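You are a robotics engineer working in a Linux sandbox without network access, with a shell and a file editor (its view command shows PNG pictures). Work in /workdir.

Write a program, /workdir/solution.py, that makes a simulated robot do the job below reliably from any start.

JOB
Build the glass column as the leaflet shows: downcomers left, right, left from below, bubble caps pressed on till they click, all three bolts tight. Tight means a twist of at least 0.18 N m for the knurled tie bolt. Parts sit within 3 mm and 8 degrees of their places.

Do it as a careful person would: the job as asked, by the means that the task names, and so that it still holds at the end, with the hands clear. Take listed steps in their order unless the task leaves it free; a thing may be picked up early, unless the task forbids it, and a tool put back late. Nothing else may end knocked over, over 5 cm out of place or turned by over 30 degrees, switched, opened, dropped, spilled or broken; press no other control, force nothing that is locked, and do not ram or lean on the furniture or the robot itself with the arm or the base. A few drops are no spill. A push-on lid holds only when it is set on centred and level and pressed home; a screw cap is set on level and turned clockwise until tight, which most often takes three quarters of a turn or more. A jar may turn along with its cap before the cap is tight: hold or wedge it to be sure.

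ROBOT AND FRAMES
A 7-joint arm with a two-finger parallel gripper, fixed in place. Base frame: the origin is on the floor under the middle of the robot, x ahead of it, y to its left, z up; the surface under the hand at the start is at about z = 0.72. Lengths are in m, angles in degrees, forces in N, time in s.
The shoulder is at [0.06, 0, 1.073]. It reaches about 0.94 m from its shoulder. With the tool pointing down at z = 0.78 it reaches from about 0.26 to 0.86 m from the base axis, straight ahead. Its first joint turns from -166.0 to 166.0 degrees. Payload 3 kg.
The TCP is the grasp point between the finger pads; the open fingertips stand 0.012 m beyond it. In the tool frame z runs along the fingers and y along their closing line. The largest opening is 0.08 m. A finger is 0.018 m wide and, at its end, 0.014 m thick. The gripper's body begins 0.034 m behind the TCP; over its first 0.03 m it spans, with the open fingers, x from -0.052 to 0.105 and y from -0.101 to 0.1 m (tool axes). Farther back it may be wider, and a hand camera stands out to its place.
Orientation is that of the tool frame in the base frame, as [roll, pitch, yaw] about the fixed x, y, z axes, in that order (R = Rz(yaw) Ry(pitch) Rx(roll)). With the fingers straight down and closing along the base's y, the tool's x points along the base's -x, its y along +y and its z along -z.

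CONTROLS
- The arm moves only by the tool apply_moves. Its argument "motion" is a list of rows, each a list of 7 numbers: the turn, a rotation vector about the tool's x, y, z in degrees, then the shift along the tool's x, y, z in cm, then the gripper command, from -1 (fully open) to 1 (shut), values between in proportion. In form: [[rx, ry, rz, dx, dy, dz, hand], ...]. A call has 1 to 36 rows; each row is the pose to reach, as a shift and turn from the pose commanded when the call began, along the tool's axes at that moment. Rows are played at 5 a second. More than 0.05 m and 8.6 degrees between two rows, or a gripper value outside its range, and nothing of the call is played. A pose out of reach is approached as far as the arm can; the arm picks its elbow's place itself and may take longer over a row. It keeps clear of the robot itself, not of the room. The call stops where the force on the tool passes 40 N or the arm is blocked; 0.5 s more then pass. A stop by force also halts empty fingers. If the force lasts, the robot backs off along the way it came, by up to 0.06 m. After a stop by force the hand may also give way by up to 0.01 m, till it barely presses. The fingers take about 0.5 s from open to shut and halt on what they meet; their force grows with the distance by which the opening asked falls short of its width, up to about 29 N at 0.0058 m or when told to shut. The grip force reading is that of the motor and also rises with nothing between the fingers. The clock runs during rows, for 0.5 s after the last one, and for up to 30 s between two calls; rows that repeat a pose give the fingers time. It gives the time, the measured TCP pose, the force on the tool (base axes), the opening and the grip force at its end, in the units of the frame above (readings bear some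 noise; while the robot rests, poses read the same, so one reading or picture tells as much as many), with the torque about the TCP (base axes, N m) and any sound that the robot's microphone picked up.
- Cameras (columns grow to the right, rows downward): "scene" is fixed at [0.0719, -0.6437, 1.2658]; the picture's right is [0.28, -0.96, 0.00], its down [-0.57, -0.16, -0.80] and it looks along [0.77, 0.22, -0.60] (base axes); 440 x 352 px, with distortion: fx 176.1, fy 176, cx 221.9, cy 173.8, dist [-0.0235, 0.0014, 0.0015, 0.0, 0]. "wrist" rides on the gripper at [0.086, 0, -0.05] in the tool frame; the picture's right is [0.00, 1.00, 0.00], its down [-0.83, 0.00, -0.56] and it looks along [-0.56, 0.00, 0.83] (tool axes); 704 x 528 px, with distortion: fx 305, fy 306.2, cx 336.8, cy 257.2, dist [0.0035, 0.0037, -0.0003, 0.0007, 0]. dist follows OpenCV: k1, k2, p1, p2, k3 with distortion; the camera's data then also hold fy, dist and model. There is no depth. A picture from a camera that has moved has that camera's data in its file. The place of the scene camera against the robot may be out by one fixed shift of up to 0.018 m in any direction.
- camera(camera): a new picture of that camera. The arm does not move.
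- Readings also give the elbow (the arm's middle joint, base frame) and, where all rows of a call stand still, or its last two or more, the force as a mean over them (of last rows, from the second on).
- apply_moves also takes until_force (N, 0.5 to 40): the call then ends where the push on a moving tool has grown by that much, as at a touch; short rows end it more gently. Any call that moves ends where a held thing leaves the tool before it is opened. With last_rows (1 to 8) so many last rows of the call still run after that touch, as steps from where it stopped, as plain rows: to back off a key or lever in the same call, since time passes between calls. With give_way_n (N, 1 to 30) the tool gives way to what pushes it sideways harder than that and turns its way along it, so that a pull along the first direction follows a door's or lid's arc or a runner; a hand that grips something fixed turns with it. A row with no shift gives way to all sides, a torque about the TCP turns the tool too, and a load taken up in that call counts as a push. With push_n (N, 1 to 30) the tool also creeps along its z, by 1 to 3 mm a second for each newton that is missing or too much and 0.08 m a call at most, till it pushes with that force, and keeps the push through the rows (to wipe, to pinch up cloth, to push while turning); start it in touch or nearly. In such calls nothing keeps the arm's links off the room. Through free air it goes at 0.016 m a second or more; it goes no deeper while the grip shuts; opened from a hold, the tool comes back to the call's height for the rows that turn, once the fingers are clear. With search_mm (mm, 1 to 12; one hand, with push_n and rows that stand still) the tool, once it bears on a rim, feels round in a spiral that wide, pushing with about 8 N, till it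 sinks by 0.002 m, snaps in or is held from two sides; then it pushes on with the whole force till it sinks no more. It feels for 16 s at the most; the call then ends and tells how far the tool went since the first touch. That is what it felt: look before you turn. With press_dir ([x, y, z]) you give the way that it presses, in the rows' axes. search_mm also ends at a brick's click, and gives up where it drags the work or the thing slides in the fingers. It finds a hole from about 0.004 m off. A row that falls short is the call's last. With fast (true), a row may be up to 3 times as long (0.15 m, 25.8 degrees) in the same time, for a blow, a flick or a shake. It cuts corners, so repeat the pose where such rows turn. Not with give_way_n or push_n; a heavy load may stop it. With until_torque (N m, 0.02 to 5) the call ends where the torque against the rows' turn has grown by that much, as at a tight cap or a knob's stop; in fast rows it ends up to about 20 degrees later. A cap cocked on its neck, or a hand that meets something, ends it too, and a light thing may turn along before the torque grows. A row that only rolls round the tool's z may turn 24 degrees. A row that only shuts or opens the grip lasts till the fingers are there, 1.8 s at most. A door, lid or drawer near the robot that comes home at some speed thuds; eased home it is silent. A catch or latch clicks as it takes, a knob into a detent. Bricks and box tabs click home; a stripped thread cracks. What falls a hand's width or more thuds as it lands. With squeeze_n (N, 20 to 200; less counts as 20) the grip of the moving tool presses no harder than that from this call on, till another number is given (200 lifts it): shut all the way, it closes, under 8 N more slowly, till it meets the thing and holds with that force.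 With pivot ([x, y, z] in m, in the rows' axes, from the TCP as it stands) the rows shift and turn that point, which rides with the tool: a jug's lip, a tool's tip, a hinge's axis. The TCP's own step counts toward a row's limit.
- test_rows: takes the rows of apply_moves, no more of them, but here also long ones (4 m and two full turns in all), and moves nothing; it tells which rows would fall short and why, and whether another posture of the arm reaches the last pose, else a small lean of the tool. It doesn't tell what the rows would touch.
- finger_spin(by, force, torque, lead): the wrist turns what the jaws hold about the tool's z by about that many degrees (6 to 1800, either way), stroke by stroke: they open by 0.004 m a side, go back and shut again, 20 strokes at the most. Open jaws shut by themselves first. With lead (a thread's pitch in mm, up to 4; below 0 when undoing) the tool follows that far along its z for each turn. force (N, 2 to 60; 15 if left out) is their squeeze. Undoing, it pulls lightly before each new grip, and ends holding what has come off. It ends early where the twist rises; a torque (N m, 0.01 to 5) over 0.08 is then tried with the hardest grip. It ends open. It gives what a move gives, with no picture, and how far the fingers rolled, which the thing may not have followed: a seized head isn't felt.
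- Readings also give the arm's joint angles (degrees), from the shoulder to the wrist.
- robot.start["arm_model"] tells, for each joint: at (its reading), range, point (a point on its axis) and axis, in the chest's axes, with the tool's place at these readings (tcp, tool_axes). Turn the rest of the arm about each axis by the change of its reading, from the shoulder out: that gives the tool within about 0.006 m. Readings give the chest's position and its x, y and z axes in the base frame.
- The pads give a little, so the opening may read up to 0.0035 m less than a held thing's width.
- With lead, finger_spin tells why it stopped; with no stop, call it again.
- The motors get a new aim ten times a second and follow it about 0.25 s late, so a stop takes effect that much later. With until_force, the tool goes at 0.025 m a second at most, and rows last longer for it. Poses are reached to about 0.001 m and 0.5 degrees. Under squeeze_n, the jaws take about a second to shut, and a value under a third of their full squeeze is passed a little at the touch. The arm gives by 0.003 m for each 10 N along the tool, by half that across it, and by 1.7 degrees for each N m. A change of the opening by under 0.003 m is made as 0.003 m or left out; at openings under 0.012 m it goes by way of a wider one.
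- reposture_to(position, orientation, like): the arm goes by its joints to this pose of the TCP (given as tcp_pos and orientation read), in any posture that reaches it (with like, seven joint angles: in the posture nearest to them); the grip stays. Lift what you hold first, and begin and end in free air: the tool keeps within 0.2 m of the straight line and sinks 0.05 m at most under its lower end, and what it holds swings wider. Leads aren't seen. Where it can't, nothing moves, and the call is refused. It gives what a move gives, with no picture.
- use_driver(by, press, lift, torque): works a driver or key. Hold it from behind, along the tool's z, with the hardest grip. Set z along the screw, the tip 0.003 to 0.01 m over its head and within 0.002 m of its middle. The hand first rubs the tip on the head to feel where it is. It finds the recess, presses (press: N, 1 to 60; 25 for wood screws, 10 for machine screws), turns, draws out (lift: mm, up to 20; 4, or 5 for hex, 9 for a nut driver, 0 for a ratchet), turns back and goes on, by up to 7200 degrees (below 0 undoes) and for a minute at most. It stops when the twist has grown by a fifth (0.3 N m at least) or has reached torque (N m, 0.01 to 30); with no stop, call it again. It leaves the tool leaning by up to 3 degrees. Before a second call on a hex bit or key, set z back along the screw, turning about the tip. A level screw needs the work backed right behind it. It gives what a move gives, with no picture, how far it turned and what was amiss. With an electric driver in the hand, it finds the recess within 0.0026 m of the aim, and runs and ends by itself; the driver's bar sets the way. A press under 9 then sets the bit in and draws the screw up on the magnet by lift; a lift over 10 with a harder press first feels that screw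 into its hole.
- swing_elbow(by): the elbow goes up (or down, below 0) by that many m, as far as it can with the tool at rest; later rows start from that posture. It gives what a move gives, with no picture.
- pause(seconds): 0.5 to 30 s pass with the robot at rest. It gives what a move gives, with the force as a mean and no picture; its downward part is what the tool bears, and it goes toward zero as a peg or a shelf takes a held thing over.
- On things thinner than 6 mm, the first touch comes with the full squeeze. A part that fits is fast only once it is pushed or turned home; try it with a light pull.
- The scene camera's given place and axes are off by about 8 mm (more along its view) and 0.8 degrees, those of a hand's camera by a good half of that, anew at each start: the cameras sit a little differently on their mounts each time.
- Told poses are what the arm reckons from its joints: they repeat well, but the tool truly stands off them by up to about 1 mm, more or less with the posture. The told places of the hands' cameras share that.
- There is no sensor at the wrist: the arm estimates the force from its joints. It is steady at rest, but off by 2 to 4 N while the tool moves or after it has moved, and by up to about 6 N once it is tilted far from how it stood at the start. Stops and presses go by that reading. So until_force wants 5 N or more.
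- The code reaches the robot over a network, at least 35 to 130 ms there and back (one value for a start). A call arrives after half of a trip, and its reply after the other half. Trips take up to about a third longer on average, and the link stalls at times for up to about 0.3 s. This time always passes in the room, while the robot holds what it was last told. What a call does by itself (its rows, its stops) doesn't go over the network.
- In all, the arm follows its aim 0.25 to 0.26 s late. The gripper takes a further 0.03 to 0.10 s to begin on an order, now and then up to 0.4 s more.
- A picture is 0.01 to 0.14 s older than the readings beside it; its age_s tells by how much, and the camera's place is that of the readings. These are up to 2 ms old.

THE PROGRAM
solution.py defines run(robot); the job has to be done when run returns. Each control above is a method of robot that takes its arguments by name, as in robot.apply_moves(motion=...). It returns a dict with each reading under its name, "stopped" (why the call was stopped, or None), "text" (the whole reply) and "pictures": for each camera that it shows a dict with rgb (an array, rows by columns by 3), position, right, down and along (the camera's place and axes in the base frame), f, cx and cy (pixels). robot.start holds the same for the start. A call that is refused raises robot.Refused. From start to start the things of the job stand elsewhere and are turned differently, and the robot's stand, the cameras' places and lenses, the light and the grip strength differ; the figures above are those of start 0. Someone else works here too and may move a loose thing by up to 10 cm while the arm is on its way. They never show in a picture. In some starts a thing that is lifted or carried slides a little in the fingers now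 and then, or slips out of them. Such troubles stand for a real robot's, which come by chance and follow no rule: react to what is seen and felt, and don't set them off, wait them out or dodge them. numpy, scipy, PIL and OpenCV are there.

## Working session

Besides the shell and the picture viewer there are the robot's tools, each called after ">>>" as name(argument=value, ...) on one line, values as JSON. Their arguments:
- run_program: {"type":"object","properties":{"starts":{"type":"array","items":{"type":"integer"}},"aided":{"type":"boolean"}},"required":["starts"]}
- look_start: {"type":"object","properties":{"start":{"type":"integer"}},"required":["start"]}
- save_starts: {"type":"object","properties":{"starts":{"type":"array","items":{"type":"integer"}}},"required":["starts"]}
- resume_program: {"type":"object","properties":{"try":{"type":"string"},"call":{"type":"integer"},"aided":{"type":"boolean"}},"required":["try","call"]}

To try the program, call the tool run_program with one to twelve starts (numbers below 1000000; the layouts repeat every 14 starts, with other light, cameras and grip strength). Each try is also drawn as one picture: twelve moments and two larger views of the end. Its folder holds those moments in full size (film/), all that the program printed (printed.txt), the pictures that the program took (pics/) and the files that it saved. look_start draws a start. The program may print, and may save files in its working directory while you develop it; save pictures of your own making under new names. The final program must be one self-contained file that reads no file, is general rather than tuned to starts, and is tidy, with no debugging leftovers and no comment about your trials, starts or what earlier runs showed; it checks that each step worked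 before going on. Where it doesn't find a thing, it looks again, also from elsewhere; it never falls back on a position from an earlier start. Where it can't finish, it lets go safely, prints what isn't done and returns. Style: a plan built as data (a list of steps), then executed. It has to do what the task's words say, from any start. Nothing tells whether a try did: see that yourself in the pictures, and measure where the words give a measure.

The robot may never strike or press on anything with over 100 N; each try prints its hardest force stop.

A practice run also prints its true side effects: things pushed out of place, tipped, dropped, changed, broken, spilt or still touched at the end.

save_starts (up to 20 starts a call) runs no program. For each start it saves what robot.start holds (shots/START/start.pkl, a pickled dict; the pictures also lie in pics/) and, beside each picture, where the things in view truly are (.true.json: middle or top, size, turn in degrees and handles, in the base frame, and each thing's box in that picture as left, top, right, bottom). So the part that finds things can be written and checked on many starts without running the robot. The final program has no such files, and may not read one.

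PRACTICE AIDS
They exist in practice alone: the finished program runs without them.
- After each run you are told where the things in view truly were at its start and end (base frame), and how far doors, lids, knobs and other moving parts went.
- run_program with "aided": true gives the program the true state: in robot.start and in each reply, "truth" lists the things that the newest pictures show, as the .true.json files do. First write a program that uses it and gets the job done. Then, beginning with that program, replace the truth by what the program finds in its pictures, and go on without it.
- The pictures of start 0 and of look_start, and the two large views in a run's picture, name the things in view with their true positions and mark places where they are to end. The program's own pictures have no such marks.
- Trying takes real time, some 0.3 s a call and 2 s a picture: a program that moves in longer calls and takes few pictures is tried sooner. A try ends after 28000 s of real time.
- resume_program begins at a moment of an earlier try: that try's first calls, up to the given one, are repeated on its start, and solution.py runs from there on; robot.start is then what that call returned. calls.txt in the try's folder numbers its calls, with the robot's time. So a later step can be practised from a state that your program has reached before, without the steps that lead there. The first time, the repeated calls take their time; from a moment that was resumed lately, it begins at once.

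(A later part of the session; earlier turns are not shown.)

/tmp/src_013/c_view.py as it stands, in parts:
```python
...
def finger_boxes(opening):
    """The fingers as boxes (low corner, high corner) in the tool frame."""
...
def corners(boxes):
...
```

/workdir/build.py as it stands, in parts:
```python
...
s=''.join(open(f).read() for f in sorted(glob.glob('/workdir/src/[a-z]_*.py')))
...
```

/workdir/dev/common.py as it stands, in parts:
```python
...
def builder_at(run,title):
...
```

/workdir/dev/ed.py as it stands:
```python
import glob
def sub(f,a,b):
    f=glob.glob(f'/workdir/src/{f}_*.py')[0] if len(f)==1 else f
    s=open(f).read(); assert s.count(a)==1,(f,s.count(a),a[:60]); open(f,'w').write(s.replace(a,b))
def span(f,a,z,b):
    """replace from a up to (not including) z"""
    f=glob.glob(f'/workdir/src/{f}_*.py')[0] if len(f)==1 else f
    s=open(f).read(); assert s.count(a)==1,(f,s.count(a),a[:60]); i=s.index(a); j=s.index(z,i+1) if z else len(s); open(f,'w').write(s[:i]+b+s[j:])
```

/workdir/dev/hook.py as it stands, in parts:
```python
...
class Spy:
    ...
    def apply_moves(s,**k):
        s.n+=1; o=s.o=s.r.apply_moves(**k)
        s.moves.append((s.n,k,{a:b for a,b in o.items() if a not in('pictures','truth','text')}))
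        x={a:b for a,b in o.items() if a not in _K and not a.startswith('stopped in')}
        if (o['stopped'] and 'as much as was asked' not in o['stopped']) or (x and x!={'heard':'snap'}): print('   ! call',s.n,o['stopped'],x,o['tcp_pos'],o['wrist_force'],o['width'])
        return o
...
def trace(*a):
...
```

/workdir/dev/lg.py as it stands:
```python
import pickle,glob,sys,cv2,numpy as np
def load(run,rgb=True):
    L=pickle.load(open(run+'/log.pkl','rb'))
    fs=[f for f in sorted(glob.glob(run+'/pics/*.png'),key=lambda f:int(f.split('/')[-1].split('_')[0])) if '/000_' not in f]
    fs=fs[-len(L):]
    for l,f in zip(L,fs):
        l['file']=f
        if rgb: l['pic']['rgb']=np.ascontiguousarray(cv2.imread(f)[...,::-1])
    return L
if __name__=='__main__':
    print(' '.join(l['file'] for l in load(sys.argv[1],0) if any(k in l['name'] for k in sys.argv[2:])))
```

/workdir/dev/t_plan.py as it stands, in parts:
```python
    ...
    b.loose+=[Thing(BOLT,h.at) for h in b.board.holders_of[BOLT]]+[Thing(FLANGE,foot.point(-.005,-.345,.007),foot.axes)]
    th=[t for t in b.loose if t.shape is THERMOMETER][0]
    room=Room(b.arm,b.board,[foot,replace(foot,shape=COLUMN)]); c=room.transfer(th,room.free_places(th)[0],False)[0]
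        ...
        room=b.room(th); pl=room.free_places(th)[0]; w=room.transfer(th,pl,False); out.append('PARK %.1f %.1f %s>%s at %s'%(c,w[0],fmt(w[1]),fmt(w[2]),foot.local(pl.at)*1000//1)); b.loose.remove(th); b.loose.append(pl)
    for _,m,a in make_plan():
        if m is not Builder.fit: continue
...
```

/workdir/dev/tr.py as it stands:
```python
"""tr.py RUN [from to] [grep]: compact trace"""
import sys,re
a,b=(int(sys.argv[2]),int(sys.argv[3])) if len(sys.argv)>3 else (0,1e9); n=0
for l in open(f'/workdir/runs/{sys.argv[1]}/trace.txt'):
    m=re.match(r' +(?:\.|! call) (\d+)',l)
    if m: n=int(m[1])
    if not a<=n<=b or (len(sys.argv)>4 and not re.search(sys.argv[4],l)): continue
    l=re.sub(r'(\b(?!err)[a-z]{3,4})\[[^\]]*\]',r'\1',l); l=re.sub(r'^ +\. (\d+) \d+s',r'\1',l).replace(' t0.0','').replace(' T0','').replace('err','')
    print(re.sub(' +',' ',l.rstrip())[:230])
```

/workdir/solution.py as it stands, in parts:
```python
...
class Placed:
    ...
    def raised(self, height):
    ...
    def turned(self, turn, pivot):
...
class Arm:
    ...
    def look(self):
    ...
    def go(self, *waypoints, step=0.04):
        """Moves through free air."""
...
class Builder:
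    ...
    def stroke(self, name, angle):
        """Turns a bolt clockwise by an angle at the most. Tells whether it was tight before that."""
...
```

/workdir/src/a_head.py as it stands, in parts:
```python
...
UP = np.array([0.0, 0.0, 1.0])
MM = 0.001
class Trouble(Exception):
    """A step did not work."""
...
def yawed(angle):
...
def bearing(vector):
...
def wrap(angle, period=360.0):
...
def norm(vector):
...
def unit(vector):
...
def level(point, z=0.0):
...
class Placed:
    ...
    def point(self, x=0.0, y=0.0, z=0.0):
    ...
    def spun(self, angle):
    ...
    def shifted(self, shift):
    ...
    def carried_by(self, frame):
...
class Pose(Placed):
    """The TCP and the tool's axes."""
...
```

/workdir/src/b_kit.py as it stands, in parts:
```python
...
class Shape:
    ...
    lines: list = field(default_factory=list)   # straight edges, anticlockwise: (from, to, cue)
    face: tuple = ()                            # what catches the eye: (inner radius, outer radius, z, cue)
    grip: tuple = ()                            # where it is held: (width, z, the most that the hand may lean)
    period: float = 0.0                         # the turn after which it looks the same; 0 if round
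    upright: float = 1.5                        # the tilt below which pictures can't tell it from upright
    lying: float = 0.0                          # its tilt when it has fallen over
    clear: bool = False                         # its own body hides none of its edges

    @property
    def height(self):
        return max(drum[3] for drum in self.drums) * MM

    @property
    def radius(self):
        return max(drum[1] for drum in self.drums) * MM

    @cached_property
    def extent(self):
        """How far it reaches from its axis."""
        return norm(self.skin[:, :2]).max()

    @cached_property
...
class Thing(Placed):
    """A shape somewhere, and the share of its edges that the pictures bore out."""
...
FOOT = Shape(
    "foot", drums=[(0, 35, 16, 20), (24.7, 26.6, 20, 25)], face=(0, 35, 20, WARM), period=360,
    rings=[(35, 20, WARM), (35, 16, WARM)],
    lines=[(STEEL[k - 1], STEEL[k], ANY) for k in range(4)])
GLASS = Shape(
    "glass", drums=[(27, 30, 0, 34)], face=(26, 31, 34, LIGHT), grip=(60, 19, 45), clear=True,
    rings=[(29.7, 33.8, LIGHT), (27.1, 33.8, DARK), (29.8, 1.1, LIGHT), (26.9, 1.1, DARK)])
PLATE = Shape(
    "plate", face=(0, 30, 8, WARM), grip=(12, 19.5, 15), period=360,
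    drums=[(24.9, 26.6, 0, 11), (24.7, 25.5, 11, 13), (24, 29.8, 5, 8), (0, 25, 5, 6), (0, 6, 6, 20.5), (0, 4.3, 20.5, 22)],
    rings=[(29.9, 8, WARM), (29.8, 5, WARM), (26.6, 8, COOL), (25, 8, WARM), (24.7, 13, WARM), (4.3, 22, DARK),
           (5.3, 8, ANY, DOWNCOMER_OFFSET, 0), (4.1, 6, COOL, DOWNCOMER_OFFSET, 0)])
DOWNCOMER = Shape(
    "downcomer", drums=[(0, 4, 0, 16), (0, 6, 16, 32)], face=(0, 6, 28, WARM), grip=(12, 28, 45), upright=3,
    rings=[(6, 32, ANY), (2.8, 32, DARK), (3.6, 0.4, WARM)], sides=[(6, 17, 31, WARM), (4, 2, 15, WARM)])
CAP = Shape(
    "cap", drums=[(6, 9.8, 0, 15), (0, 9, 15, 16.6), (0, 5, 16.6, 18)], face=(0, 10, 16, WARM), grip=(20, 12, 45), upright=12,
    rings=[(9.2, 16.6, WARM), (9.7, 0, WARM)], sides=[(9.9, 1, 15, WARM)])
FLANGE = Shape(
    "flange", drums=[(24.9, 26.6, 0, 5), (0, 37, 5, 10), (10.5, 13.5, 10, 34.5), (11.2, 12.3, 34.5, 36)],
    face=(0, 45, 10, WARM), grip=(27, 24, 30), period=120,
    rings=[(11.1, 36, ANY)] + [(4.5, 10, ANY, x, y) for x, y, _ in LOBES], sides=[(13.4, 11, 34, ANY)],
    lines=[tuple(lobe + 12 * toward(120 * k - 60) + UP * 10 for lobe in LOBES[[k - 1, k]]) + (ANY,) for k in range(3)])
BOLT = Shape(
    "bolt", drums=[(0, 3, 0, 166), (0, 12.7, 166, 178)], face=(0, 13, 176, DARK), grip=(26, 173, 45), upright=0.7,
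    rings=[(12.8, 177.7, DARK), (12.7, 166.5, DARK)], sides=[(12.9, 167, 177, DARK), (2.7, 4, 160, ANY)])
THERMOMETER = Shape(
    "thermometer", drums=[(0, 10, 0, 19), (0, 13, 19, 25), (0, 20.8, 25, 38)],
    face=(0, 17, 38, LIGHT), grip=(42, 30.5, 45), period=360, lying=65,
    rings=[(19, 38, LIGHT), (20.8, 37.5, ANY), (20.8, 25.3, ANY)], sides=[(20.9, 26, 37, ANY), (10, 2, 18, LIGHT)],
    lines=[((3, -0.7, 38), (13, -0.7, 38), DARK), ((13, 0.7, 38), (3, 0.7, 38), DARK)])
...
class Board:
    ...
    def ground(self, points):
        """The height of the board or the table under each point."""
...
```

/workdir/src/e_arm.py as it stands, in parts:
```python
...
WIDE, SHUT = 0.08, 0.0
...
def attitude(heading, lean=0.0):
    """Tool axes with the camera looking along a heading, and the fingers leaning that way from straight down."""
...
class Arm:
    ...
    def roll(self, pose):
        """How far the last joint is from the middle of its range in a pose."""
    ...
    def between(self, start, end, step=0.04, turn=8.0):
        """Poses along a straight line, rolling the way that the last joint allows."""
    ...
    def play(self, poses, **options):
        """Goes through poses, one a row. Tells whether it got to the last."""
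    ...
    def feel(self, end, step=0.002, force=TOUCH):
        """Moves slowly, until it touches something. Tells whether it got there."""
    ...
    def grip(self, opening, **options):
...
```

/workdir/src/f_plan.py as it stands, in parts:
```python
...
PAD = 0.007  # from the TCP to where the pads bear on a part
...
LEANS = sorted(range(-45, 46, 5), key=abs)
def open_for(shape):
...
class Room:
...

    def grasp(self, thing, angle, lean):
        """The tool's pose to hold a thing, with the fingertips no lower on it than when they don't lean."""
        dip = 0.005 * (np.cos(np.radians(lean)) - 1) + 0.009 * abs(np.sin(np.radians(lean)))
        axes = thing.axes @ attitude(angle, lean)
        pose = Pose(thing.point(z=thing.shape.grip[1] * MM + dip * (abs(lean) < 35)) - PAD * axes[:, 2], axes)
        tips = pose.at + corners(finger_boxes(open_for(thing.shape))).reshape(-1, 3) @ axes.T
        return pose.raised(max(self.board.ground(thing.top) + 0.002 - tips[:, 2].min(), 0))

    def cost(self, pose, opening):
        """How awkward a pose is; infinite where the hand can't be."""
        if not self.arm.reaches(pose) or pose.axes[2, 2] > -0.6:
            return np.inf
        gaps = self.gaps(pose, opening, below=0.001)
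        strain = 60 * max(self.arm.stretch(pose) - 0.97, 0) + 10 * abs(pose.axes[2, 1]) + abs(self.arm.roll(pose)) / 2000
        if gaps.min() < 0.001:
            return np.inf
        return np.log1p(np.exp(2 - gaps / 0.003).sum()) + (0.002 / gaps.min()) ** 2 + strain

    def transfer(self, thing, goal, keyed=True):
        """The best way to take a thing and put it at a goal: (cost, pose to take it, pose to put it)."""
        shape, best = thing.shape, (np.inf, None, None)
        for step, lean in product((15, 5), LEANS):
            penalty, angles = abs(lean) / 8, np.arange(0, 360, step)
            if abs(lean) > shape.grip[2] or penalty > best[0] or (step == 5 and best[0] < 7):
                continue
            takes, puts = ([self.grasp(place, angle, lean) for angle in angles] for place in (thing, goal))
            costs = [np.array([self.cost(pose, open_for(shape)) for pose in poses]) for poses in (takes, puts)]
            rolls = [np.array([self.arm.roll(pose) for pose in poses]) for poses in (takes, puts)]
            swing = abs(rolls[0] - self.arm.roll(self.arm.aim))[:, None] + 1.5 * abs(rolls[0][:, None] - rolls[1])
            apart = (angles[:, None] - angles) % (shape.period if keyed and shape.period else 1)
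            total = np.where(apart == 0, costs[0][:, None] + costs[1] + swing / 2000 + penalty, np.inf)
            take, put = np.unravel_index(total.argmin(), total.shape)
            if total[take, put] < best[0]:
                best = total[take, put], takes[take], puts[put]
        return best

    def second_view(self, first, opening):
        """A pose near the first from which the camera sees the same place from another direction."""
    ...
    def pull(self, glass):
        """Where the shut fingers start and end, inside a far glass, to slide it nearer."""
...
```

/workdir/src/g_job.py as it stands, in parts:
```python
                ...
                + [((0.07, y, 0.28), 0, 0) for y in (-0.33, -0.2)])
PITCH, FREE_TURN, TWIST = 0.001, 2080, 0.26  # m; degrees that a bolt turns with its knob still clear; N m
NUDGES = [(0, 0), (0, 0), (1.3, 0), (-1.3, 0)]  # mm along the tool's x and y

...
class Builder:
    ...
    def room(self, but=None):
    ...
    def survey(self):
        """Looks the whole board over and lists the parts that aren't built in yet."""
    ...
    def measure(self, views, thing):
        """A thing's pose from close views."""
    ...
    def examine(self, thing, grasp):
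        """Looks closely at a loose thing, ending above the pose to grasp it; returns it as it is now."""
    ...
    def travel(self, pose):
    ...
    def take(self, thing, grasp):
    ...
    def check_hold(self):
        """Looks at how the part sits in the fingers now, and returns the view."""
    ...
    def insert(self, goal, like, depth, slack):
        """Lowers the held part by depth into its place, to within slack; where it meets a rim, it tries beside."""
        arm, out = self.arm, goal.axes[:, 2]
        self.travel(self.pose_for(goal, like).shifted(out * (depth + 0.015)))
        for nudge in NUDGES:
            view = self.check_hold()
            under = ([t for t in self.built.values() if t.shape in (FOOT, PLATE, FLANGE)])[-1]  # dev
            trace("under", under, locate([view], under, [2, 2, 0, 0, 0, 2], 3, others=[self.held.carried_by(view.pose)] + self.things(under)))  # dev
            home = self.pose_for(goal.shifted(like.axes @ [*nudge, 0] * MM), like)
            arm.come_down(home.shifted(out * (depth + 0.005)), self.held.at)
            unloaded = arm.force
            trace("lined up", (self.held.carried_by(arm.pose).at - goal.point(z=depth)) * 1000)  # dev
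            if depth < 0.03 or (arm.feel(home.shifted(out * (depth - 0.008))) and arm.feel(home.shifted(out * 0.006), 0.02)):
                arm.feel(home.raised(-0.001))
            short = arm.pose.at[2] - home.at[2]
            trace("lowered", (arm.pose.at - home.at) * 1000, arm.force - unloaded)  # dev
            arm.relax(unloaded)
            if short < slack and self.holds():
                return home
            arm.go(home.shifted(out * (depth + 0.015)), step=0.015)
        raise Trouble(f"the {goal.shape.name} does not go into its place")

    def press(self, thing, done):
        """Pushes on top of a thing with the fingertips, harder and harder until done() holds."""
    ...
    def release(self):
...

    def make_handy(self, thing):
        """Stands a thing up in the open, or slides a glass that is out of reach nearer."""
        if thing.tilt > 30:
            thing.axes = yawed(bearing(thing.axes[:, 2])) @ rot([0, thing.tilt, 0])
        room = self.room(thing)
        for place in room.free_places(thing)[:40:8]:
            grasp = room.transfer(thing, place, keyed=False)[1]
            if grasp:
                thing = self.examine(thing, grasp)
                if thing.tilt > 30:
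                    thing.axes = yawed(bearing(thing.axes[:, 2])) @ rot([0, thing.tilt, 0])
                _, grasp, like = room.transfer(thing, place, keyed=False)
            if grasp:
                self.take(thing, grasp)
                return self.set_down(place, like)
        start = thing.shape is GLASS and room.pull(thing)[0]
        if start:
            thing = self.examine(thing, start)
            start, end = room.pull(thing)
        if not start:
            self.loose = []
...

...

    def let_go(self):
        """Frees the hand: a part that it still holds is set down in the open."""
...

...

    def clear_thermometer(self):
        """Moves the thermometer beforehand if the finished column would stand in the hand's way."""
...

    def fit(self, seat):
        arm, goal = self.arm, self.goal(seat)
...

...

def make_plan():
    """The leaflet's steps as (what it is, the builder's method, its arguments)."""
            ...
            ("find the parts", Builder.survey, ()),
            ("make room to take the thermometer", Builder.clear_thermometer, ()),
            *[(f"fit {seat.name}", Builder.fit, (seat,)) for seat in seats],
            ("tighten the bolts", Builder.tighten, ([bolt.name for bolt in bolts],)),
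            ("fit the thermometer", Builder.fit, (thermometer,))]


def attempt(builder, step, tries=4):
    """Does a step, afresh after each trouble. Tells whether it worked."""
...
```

```bash
cd /workdir/dev; python tr.py 017_start12 | grep -v '! call' | cut -c1-170
```

```text
tighten the bolts
394 stroke 58 53.34 0.06 0.28 0.28 [0.6, 0.9, 0.5] stopped in row 12: the torque grew by the amount asked; the commanded pose is now the measured one
399 stroke 58 58.01 -0.14 -0.07 -0.05 [3.9, -0.8, 1.3] None
404 stroke 58 58.09 -0.03 0.11 0.10 [0.6, 1.1, 1.4] None
409 stroke 30 29.76 0.03 0.19 0.16 [0.7, 0.2, 0.3] None
414 stroke 30 29.83 0.00 -0.02 -0.03 [4.0, -1.4, 1.1] None
419 stroke 30 30.07 0.04 -0.12 -0.12 [0.1, 0.0, 1.7] None
420 round bolt s75 [0.4,-0.2,-0.3] y0/-69; bolt s80 [0.2,-0.0,-0.4] y-0/19; bolt s77 [0.2,-0.4,-0.6] y0/-10; flan s91 [-0.2,-0.3,0.1] y-0/-90;
425 stroke 30 29.85 0.00 0.07 0.10 [2.5, 0.3, 0.6] None
430 stroke 30 29.74 0.01 0.19 0.14 [2.7, 1.5, 0.1] None
435 stroke 30 29.79 0.14 0.00 -0.08 [1.3, 0.6, 1.7] None
436 round bolt s75 [0.4,-0.2,0.6] y0/-98; bolt s80 [0.2,-0.0,0.5] y-0/-11; bolt s77 [0.2,-0.4,0.3] y0/-39; flan s91 [0.8,-0.3,0.1] y-0/-90;
441 stroke 30 29.83 0.20 0.09 -0.04 [-0.3, 0.0, 0.8] None
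446 stroke 30 25.72 -0.01 0.00 0.19 [1.2, 0.1, -0.1] stopped in row 11: the torque grew by the amount asked; the commanded pose is now the measured one
451 stroke 30 17.28 0.15 0.00 0.15 [1.5, 1.3, 1.2] stopped in row 8: the torque grew by the amount asked; the commanded pose is now the measured one
452 round bolt s75 [0.4,-0.2,0.5] y0/-125; bolt s80 [0.2,-0.0,0.4] y-0/-26; bolt s77 [0.2,-0.4,0.3] y0/-56; flan s91 [0.8,-0.3,0.1] y-0/-90;
457 stroke 30 1.30 0.22 -0.13 0.03 [2.3, 0.7, 0.2] stopped in row 3: the torque grew by the amount asked; the commanded pose is now the measured one
462 stroke 30 12.21 0.17 -0.04 0.03 [0.5, 0.4, 1.0] stopped in row 6: the torque grew by the amount asked; the commanded pose is now the measured one
467 stroke 30 6.08 0.13 -0.03 0.13 [3.1, 1.4, 1.5] stopped in row 3: the torque grew by the amount asked; the commanded pose is now the measured one
468 round bolt s75 [0.4,-0.2,0.5] y0/-126; bolt s80 [0.2,-0.0,0.4] y-0/-38; bolt s77 [0.2,-0.4,0.2] y0/-60; flan s91 [0.8,-0.3,0.1] y-0/-90;
473 stroke 30 1.41 0.11 0.01 0.25 [0.5, 0.9, 0.7] stopped in row 2: the torque grew by the amount asked; the commanded pose is now the measured one
478 stroke 30 8.47 0.19 0.00 0.20 [1.9, 0.5, 0.6] stopped in row 5: the torque grew by the amount asked; the commanded pose is now the measured one
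483 stroke 30 11.68 0.08 -0.04 0.07 [1.0, 0.6, 0.3] stopped in row 6: the torque grew by the amount asked; the commanded pose is now the measured one
484 round bolt s75 [0.4,-0.2,0.5] y0/-126; bolt s80 [0.2,-0.0,0.4] y-0/-38; bolt s77 [0.2,-0.4,0.2] y0/-67; flan s91 [0.8,-0.3,0.1] y-0/-90;
504 profile [ 0.01 0.04 0.26 0.15 0.14 0.14 0.1 0.26 0.26 0.21 0.18 0.11 0.03 0.01 0.1 0. -0.03] bolt s75 [0.4,-0.2,0.5] y0/-129;
523 profile [0.18 0.28 0.44 0.34 0.36 0.32 0.45 0.32 0.3 0.32 0.26 0.25 0.33 0.22 0.33 0.26 0.18] bolt s80 [0.2,-0.0,0.4] y-0/-41;
542 profile [0.23 0.3 0.46 0.4 0.36 0.25 0.34 0.26 0.35 0.4 0.48 0.28 0.29 0.29 0.25 0.23 0.16] bolt s77 [0.2,-0.4,0.2] y0/-71;
fit the thermometer
547 examined ther s86 [-0.3,-0.5,0.2] y151/-59;
547 way 0.11 h31 l0 h3 l-0
552 in hand ther s96 t0.3 [0.0,-0.5,0.8] y151/-59; ther s25 t0.3 [-0.1,-0.4,-0.8] y151/-59;
554 in hand ther s74 t0.1 [-0.0,-0.9,0.5] y123/-87; ther s38 t0.1 [-0.1,-0.8,-1.1] y123/-87;
554 under flan s91 [0.8,-0.3,0.1] y-0/-90; flan s61 [0.2,-0.6,0.1] y-0/-90;
555 lined up [-0.03 0.25 4.67]
556 lowered [-0.07 0.16 -0.83] [0.1 0.9 0.9]
561 placed ther s92 [-0.1,-0.3,-0.3] y123/-87; [ 0.07 -0.04 -1.31] -0.06
the column is built
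```

```bash
cd /workdir/dev; python - <<'E'
import pickle,numpy as np,glob
for r in sorted(glob.glob('../runs/01[3-7]*')):
    M=pickle.load(open(r+'/moves.pkl','rb')); f=[o['finger_force'] for n,k,o in M if k['motion'][-1][6]==1 and o['width']>.01]
    if f: print(r,np.percentile(f,[5,50,95]))
M=pickle.load(open('../runs/017_start12/moves.pkl','rb'))
print([(o['width']*1e4//1,o['finger_force']) for n,k,o in M if 486<n<503])
E
cd ..; python build.py dev 016_start12 'tighten the bolts' 1; cat >> solution.py <<'E'
_t=Builder.tighten
def t2(s,names):
    global TWIST
    for n in names: s.turned[n]=2022; s.built[n]=s.built[n].raised(-.00562)
    try: _t(s,names)
    except Trouble as e: print('  ',e)
    for TWIST in (.35,.45,.55,.7,.9):
        for n in names: s.stroke(n,30); s.built[n]=s.built[n].raised(.00005)
        s.arm.look(); trace('limit',TWIST,*[s.built[n] for n in names])
    s.arm.go(s.arm.aim.raised(.04))
Builder.tighten=t2
E
sed -i "s/and 'as much as was asked' not in o\['stopped'\])/and 'asked' not in o['stopped'])/" solution.py dev/hook.py
```

```text
../runs/013_start0 [28.5 28.9 29.4]
../runs/013_start1 [21.6  22.   22.52]
../runs/013_start12 [25.5 26.  26.5]
../runs/013_start9 [24.53 25.   25.5 ]
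../runs/014_start1 [21.6 22.  22.5]
../runs/014_start12 [25.5 26.  26.5]
../runs/014_start9 [24.5  25.05 25.6 ]
../runs/015_start12 [25.63 25.9  26.24]
../runs/016_start12 [25.5 26.  26.5]
../runs/017_start12 [25.6 26.  26.4]
[(360.0, 0.1), (248.0, 25.9), (248.0, 25.9), (248.0, 26.5), (252.0, 25.9), (252.0, 25.8), (252.0, 26.2), (252.0, 25.7), (252.0, 25.6), (252.0, 26.3), (252.0, 26.0), (248.0, 25.8), (248.0, 26.0), (248.0, 25.8), (248.0, 25.6), (248.0, 25.6)]
resume at call 389
1307 lines
```

>>> resume_program(try="016_start12", call=550, aided=true)

```text
start 12: the program ran to its end; ended at 1151 s after 178 calls; force stops 0; side effects: none; picture: runs/018_start12/film.png
truly, at the start (base frame, m): sight glass middle [0.765, 0.475, 0.749], turned -90.0 degrees; bubble plate middle [0.77, 0.28, 0.75], turned 90.0 degrees; brass downcomer middle [0.595, -0.04, 0.75], turned -90.0 degrees; sight glass middle [0.765, 0.38, 0.749], turned -90.0 degrees; bubble plate middle [0.68, 0.28, 0.75], turned -90.0 degrees; brass downcomer middle [0.595, -0.095, 0.75], turned -90.0 degrees; sight glass middle [0.68, 0.458, 0.749], turned -1.0 degrees; bubble plate middle [0.59, 0.28, 0.75], turned 90.0 degrees; brass downcomer middle [0.595, -0.15, 0.75], turned -90.0 degrees; sight glass middle [0.665, 0.38, 0.749], turned -90.0 degrees; three-lobed head flange middle [0.648, -0.235, 0.757], turned -90.0 degrees; dial thermometer middle [0.528, -0.127, 0.751], turned -59.0 degrees; bubble cap middle [0.623, -0.006, 0.741], turned 30.0 degrees; bubble cap middle [0.655, -0.095, 0.741], turned -90.0 degrees; bubble cap middle [0.672, -0.149, 0.741], turned -35.0 degrees; knurled tie bolt middle [0.77, -0.05, 0.821], turned -90.0 degrees
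truly, at the end (base frame, m): sight glass middle [0.64, 0.11, 0.88], turned -46.0 degrees; bubble plate middle [0.64, 0.11, 0.866], turned 90.0 degrees; sight glass middle [0.641, 0.11, 0.806], turned -76.0 degrees; bubble plate middle [0.641, 0.11, 0.792], turned 90.0 degrees; sight glass middle [0.64, 0.11, 0.843], turned 29.0 degrees; bubble plate middle [0.641, 0.11, 0.829], turned -90.0 degrees; sight glass middle [0.64, 0.11, 0.769], turned -106.0 degrees; three-lobed head flange middle [0.653, 0.11, 0.91], turned -90.0 degrees; dial thermometer middle [0.528, -0.127, 0.751], turned -59.0 degrees; knurled tie bolt middle [0.692, 0.11, 0.828], turned -151.0 degrees; knurled tie bolt middle [0.614, 0.155, 0.828], turned -49.0 degrees; knurled tie bolt middle [0.614, 0.065, 0.828], turned -75.0 degrees; column foot middle [0.645, 0.11, 0.744], turned -90.0 degrees; column kit board middle [0.67, 0.11, 0.748], turned -90.0 degrees
the column is built
```

```bash
cd /workdir/dev; python tr.py 018_start12 | grep -v '! call' | sed 's/: the torque.*//; s/ s[0-9]* \[[^]]*\]//g; s/\[[^]]*\]//' | cut -c1-170
```

```text
tighten the bolts
394 stroke 58 57.93 0.11 0.13 0.10  None
399 stroke 58 57.70 0.19 -0.03 -0.04  None
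404 stroke 58 57.77 -0.02 0.12 0.13  None
409 stroke 30 29.84 -0.06 0.14 0.17  stopped in row 13
414 stroke 30 29.67 0.00 -0.05 -0.06  None
419 stroke 30 29.75 0.00 -0.12 -0.07  None
420 round bolt y0/-73; bolt y-0/20; bolt y0/-10; flan y-0/-90;
425 stroke 30 29.66 0.05 0.17 0.11  None
430 stroke 30 25.74 -0.04 0.12 0.14  stopped in row 11
435 stroke 30 29.57 0.00 0.06 0.02  None
436 round bolt y0/-103; bolt y-0/-6; bolt y0/-39; flan y-0/-90;
441 stroke 30 29.45 0.13 0.21 0.07  None
446 stroke 30 3.20 -0.02 0.09 0.13  stopped in row 3
451 stroke 30 15.39 0.12 0.12 0.18  stopped in row 7
452 round bolt y0/-125; bolt y-0/-9; bolt y0/-54; flan y-0/-90;
457 stroke 30 15.78 0.10 -0.09 0.11  stopped in row 8
462 stroke 30 4.03 -0.06 -0.03 0.07  stopped in row 3
467 stroke 30 1.08 0.24 0.20 0.21  stopped in row 3
468 round bolt y0/-140; bolt y-0/-12; bolt y0/-55; flan y-0/-90;
473 stroke 30 2.92 -0.06 -0.17 0.05  stopped in row 3
478 stroke 30 6.89 0.04 -0.04 0.15  stopped in row 4
483 stroke 30 1.20 0.06 -0.04 0.06  stopped in row 2
484 round bolt y0/-139; bolt y-0/-18; bolt y0/-56; flan y-0/-90;
490 stroke 30 29.37 0.09 0.36 0.01  None
495 stroke 30 29.64 0.21 0.30 0.12  None
500 stroke 30 22.81 0.05 -0.06 0.11  stopped in row 10
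501 limit 0.35 bolt y0/-146; bolt y-0/-29; bolt y0/-60;
506 stroke 30 29.56 0.30 0.37 0.10  None
511 stroke 30 29.30 0.23 0.25 0.03  None
516 stroke 30 29.38 0.07 0.10 0.09  None
517 limit 0.45 bolt y0/-148; bolt y-0/-45; bolt y0/-66;
522 stroke 30 29.58 0.35 0.53 0.14  None
527 stroke 30 29.53 0.08 0.22 0.16  None
532 stroke 30 29.91 0.11 0.04 -0.01  None
533 limit 0.55 bolt y0/-149; bolt y-0/-47; bolt y0/-73;
538 stroke 30 29.28 0.05 0.16 -0.03  None
543 stroke 30 29.43 0.17 0.25 0.03  None
548 stroke 30 29.59 -0.06 0.01 -0.11  None
549 limit 0.70 bolt y0/-150; bolt y-0/-48; bolt y0/-74;
554 stroke 30 29.25 0.07 0.21 0.21  None
559 stroke 30 29.56 -0.03 0.40 0.10  None
564 stroke 30 29.89 0.05 0.10 -0.06  None
565 limit 0.90 bolt y0/-151; bolt y-0/-49; bolt y0/-75;
the column is built
```

```bash
cd /workdir/dev; python - <<'E'
from ed import *
span('f','    def grasp(self','    def cost(','''    def grasp(self, thing, angle, lean, deep=False):
        """The tool's pose to hold a thing; unless deep, the fingertips get no lower on it as they lean."""
        dip = 0.005 * (np.cos(np.radians(lean)) - 1) + 0.009 * abs(np.sin(np.radians(lean)))
        axes = thing.axes @ attitude(angle, lean)
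        pose = Pose(thing.point(z=thing.shape.grip[1] * MM + (0 if deep else dip)) - PAD * axes[:, 2], axes)
        tips = pose.at + corners(finger_boxes(open_for(thing.shape))).reshape(-1, 3) @ axes.T
        return pose.raised(np.clip(self.board.ground(thing.top) + 0.002 - tips[:, 2].min(), 0, 0.006))

''')
span('f','    def transfer(self','            costs = [','''    def transfer(self, thing, goal):
        """The best way to take a thing and put it at a goal: (cost, pose to take it, pose to put it)."""
        shape, best = thing.shape, (np.inf, None, None)
        first = bearing(-UP @ thing.axes) if thing.tilt > 10 else 0
        period = 1 if thing.fallen or not shape.period else shape.period
        leans = [lean + np.copysign(45, lean) for lean in LEANS[::-1]] if goal.fallen else LEANS
        for step, lean in product((15, 5), leans):
            penalty, angles = abs(abs(lean) - goal.tilt) / 8, np.arange(0, 360, step)
            if abs(lean) > shape.grip[2] + goal.tilt or penalty > best[0] or (step == 5 and best[0] < 7):
                continue
            takes, puts = ([self.grasp(place, first + angle, lean, thing.fallen) for angle in angles] for place in (thing, goal))
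''')
sub('f','''            apart = (angles[:, None] - angles) % (shape.period if keyed and shape.period else 1)
            total = np.where(apart == 0, costs''','''            total = np.where((angles[:, None] - angles) % period == 0, costs''')
sub('b','''    @property
    def yaw(self):''','''    @property
    def fallen(self):
        return self.tilt > 40

    @property
    def yaw(self):''')
span('g','    def make_handy(self','    def let_go(','''    def pull_nearer(self, glass):
        """Slides a glass that is out of reach nearer, with the shut fingers inside it."""
        start, end = self.room(glass).pull(glass)
        if not start:
            raise Trouble("the hand can't reach the glass")
        self.arm.opening = SHUT
        self.travel(start.raised(0.03))
        if self.arm.feel(start, 0.005) and self.arm.feel(end, 0.01):
            glass.at = glass.at + end.at - start.at
        clear = self.arm.aim.shifted(unit(start.at - end.at) * 0.007)
        self.arm.go(clear, clear.raised(0.04))

    def fetch(self, goal):
        """Takes the handiest part for a goal. Returns the tool's pose to put it there."""
        for _ in range(3):
            if not any(thing.shape is goal.shape for thing in self.loose):
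                self.survey()
            things = sorted((thing for thing in self.loose if thing.shape is goal.shape), key=lambda thing: norm(level(thing.at - goal.at)))
            if not things:
                raise Trouble(f"no {goal.shape.name} is to be seen")
            ways = ((thing, self.room(thing).transfer(thing, goal)[1]) for thing in things)
            thing, grasp = next((way for way in ways if way[1]), (things[0], None))
            if grasp:
                thing = self.examine(thing, grasp)
                cost, grasp, like = self.room(thing).transfer(thing, goal)
                trace("way", cost, grasp, like)  # dev
            if grasp:
                self.take(thing, grasp)
                self.check_hold()
                return like
        self.loose = []
        raise Trouble(f"the hand can't get at the {goal.shape.name}")

''')
span('g','    def clear_thermometer','    def fit(','')
sub('g','''            ("make room to take the thermometer", Builder.clear_thermometer, ()),\n''','')
span('g','    def fit(self','def make_plan','''    def inspect(self, *things):
        """Looks at things under the hand from two sides and returns them as they are now."""
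        self.arm.opening = max(self.arm.opening, 0.04)
        views = [self.arm.look()]
        self.arm.go(self.room().second_view(self.arm.aim, self.arm.opening))
        views.insert(0, self.arm.look())
        return [self.measure(views, thing) for thing in things]

    def fit(self, seat):
        arm, goal = self.arm, self.goal(seat)
        like = self.fetch(goal)
        arm.heard = ""
        self.insert(goal, like, seat.depth * MM, 0.005 if seat.shape in (CAP, DOWNCOMER, THERMOMETER) else 0.0018)
        let_go = self.held.carried_by(arm.pose)
        self.release()
        if seat.shape is CAP:
            self.press(goal, lambda: "snap" in arm.heard or "click" in arm.heard)
            self.built[seat.name] = goal
            return
        seen, = self.inspect(goal)
        trace("placed", seen, (seen.at - goal.at) * 1000, wrap(seen.yaw - goal.yaw))  # dev
        if seen.score < 0.3:
            self.loose = []
            raise Trouble(f"the {seat.name} is not to be seen in its place")
        if norm(seen.middle - goal.middle) > 0.003 or seen.tilt > 5 or abs(wrap(seen.yaw - goal.yaw, seat.shape.period or 1)) > 5:
            self.loose.append(seen)
            raise Trouble(f"the {seat.name} does not sit as it should")
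        self.built[seat.name] = replace(goal, at=level(let_go.at, seen.at[2])) if seat.shape is GLASS else seen

    def stroke(self, name, angle):
        """Turns the fingers clockwise on a bolt's knob. Tells whether they met the twist of a tight bolt."""
        arm, bolt = self.arm, self.built[name]
        knob = bolt.top - UP * PITCH * min(self.turned[name], FULL_TURN) / 360
        start = Pose(knob + 0.002 * UP, attitude(bearing(bolt.at - arm.shoulder) + 45 + angle / 2))
        arm.opening = open_for(BOLT)
        if norm(arm.aim.at - start.at) > 0.005:
            self.travel(start.raised(0.025))
            if not arm.feel(start, 0.005):
                raise Trouble(f"the fingers met something above {name}")
        else:
            arm.play(arm.between(arm.aim, start, turn=23) + [start], fast=True)
        arm.grip(SHUT, squeeze_n=35)
        if abs(arm.width - 0.025) > 0.003:
            raise Trouble(f"the fingers did not close on {name}")
        end, pace = start.spun(angle).raised(-PITCH * angle / 360), max(angle / 11.5, 8)
        tight = not arm.play(arm.between(arm.aim, end, turn=pace) + [end], fast=True, until_torque=TWIST)
        self.turned[name] += arm.roll(start) - arm.roll(arm.pose)
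        trace("stroke", name, self.turned[name], tight, arm.force, arm.heard)  # dev
        if tight and angle < 90:
            arm.play(arm.between(arm.aim, arm.aim.spun(max(arm.roll(arm.aim) - arm.roll(end), 15)), turn=15), fast=True)
        arm.grip(open_for(BOLT))
        return tight

    def run_down(self, name):
        """Screws a bolt in until its knob is just clear of the flange."""
        for _ in range(14):
            if self.turned[name] < FREE_TURN - 20:
                self.stroke(name, min(FREE_TURN - self.turned[name], 262))
        self.arm.go(self.arm.aim.raised(0.035))
        goal = self.built[name].raised(-PITCH * self.turned[name] / 360)
        seen, = self.inspect(goal)
        trace("run down", seen, (seen.top - goal.top) * 1000)  # dev

    def tighten(self, names):
        """Tightens the bolts in turn, a little at a time so that the flange stays level, until the fingers slip on each."""
        stops = Counter()
        for _ in range(12):
            stops.update(name for name in names if self.stroke(name, 45))
            self.arm.look()  # dev
            trace("round", *[self.built[name] for name in names], self.built["flange"])  # dev
            if all(stops[name] >= 4 for name in names):
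                break
        else:
            raise Trouble("the bolts do not get tight")
        flange = self.built["flange"]
        self.travel(replace(self.arm.aim, at=flange.top + 0.035 * UP))
        self.built["flange"], = self.inspect(flange)
        trace("flange", self.built["flange"])  # dev


''')
sub('g','''            ("tighten the bolts"''','''            *[(f"screw {bolt.name} in", Builder.run_down, (bolt.name,)) for bolt in bolts],
            ("tighten the bolts"''')
span('g','PITCH, FREE_TURN','NUDGES =','''PITCH = 0.001
FREE_TURN, FULL_TURN = 2080, 2180  # degrees that a bolt turns with its knob clear of the flange, and in all
TWIST = 0.24  # N m
''')
sub('g','''            under = ([t for t in self.built.values() if t.shape in (FOOT, PLATE, FLANGE)])[-1]  # dev''','''            under = self.built["foot"]  # dev''')
sub('g','trace("under", under, locate','trace("under", locate')
sub('g','def attempt(builder, step, tries=4)','def attempt(builder, step, tries=5)')
span('/workdir/dev/t_plan.py','    th=[t for','    for _,m,a in','')
E
python t_plan.py 0 8 9 11; python - <<'E'
from common import *
b=builder_at('016_start12','tighten the bolts'); b.loose=[]; goal=b.goal(make_plan()[-1][2][0]); r=b.room()
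for u in (-100,105,130,170):
    print(u,[round(float(r.transfer(Thing(THERMOMETER,b.board.frame.point(u/1000,v/1000),yawed(a)),goal)[0]),1) for v in(-60,-30,0,35,60) for a in (0,100)])
E
```

```text
0 foot [-2.  1. -6.] 1 s0.92 | gl 2.4 h30 l15>h15 | ca 4.5 h-24>h90 | ca 8.6 h0 l20>h90 | gl 6.6 h-149 l-40>h90 | th 11.7 h-9 l18>h28 21s
8 foot [ 1. -2.  3.] -0 s0.94 | th 2.2 h-175 l10>h3 9s
9 foot [-7. -1.  9.] -0 s1.00 | gl 7.6 h-139 l-23>h95 | th 2.5 h24 l-5>h93 16s
11 foot [-2. -1. -5.] 0 s0.85 | gl 2.3 h38 l15>h75 | gl 6.5 h-147 l-40>h105 | th 12.4 h-11 l16>h8 14s
-100 [1.7, 1.6, 2.1, 2.1, 2.2, 2.1, 2.1, 2.1, 1.7, 1.7]
105 [2.5, 2.2, 3.5, 3.3, 4.7, 4.6, 3.5, 3.6, 2.1, 3.0]
130 [2.4, 2.1, 2.4, 2.2, 2.4, 2.2, 2.4, 2.1, 1.5, 1.5]
170 [1.5, 1.5, 1.5, 1.5, 1.8, 1.8, 1.5, 1.5, 1.0, 1.0]
```

```bash
cd /workdir; ls; wc -l src/*; cat build.py; ls dev; ls tries 2>/dev/null | tail -5
```

```text
build.py
dev
pics
runs
shots
solution.py
src
start0
tab.py
  102 src/a_head.py
  146 src/b_kit.py
  229 src/c_view.py
  116 src/d_find.py
  133 src/e_arm.py
  134 src/f_plan.py
  382 src/g_job.py
 1242 total
"""build.py dev [RUN 'step title' [STEPS]] | final"""
import glob,sys,re,pickle,base64
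s=''.join(open(f).read() for f in sorted(glob.glob('/workdir/src/[a-z]_*.py')))
if sys.argv[1]=='final':
    s=''.join(l for l in s.splitlines(True) if not l.rstrip().endswith('# dev'))
else:
    r=None;n=99
    if len(sys.argv)==3: n=int(sys.argv[2])
    if len(sys.argv)>3:
        c=[c for c in pickle.load(open(f'/workdir/runs/{sys.argv[2]}/cps.pkl','rb')).values() if c['next']==sys.argv[3]][0]
        r=base64.b64encode(pickle.dumps(c)).decode(); print('resume at call',c['n'])
        if len(sys.argv)>4: n=int(sys.argv[4])
    s+=open('/workdir/dev/hook.py').read()+f'RESUME={r!r}\nSTEPS={n}\n'
compile(s,'solution.py','exec'); open('/workdir/solution.py','w').write(s); print(len(s.splitlines()),'lines')
cal.pkl
cal0.py
common.py
ed.py
hook.py
layouts.py
lg.py
lib0.py
lib1.py
mont.py
moved.py
mv.py
pc.py
pr.sh
slides.py
t_cal.py
t_dbg.py
t_dim.py
t_find.py
t_held.py
t_plan.py
t_shape.py
tr.py
vis.py
```

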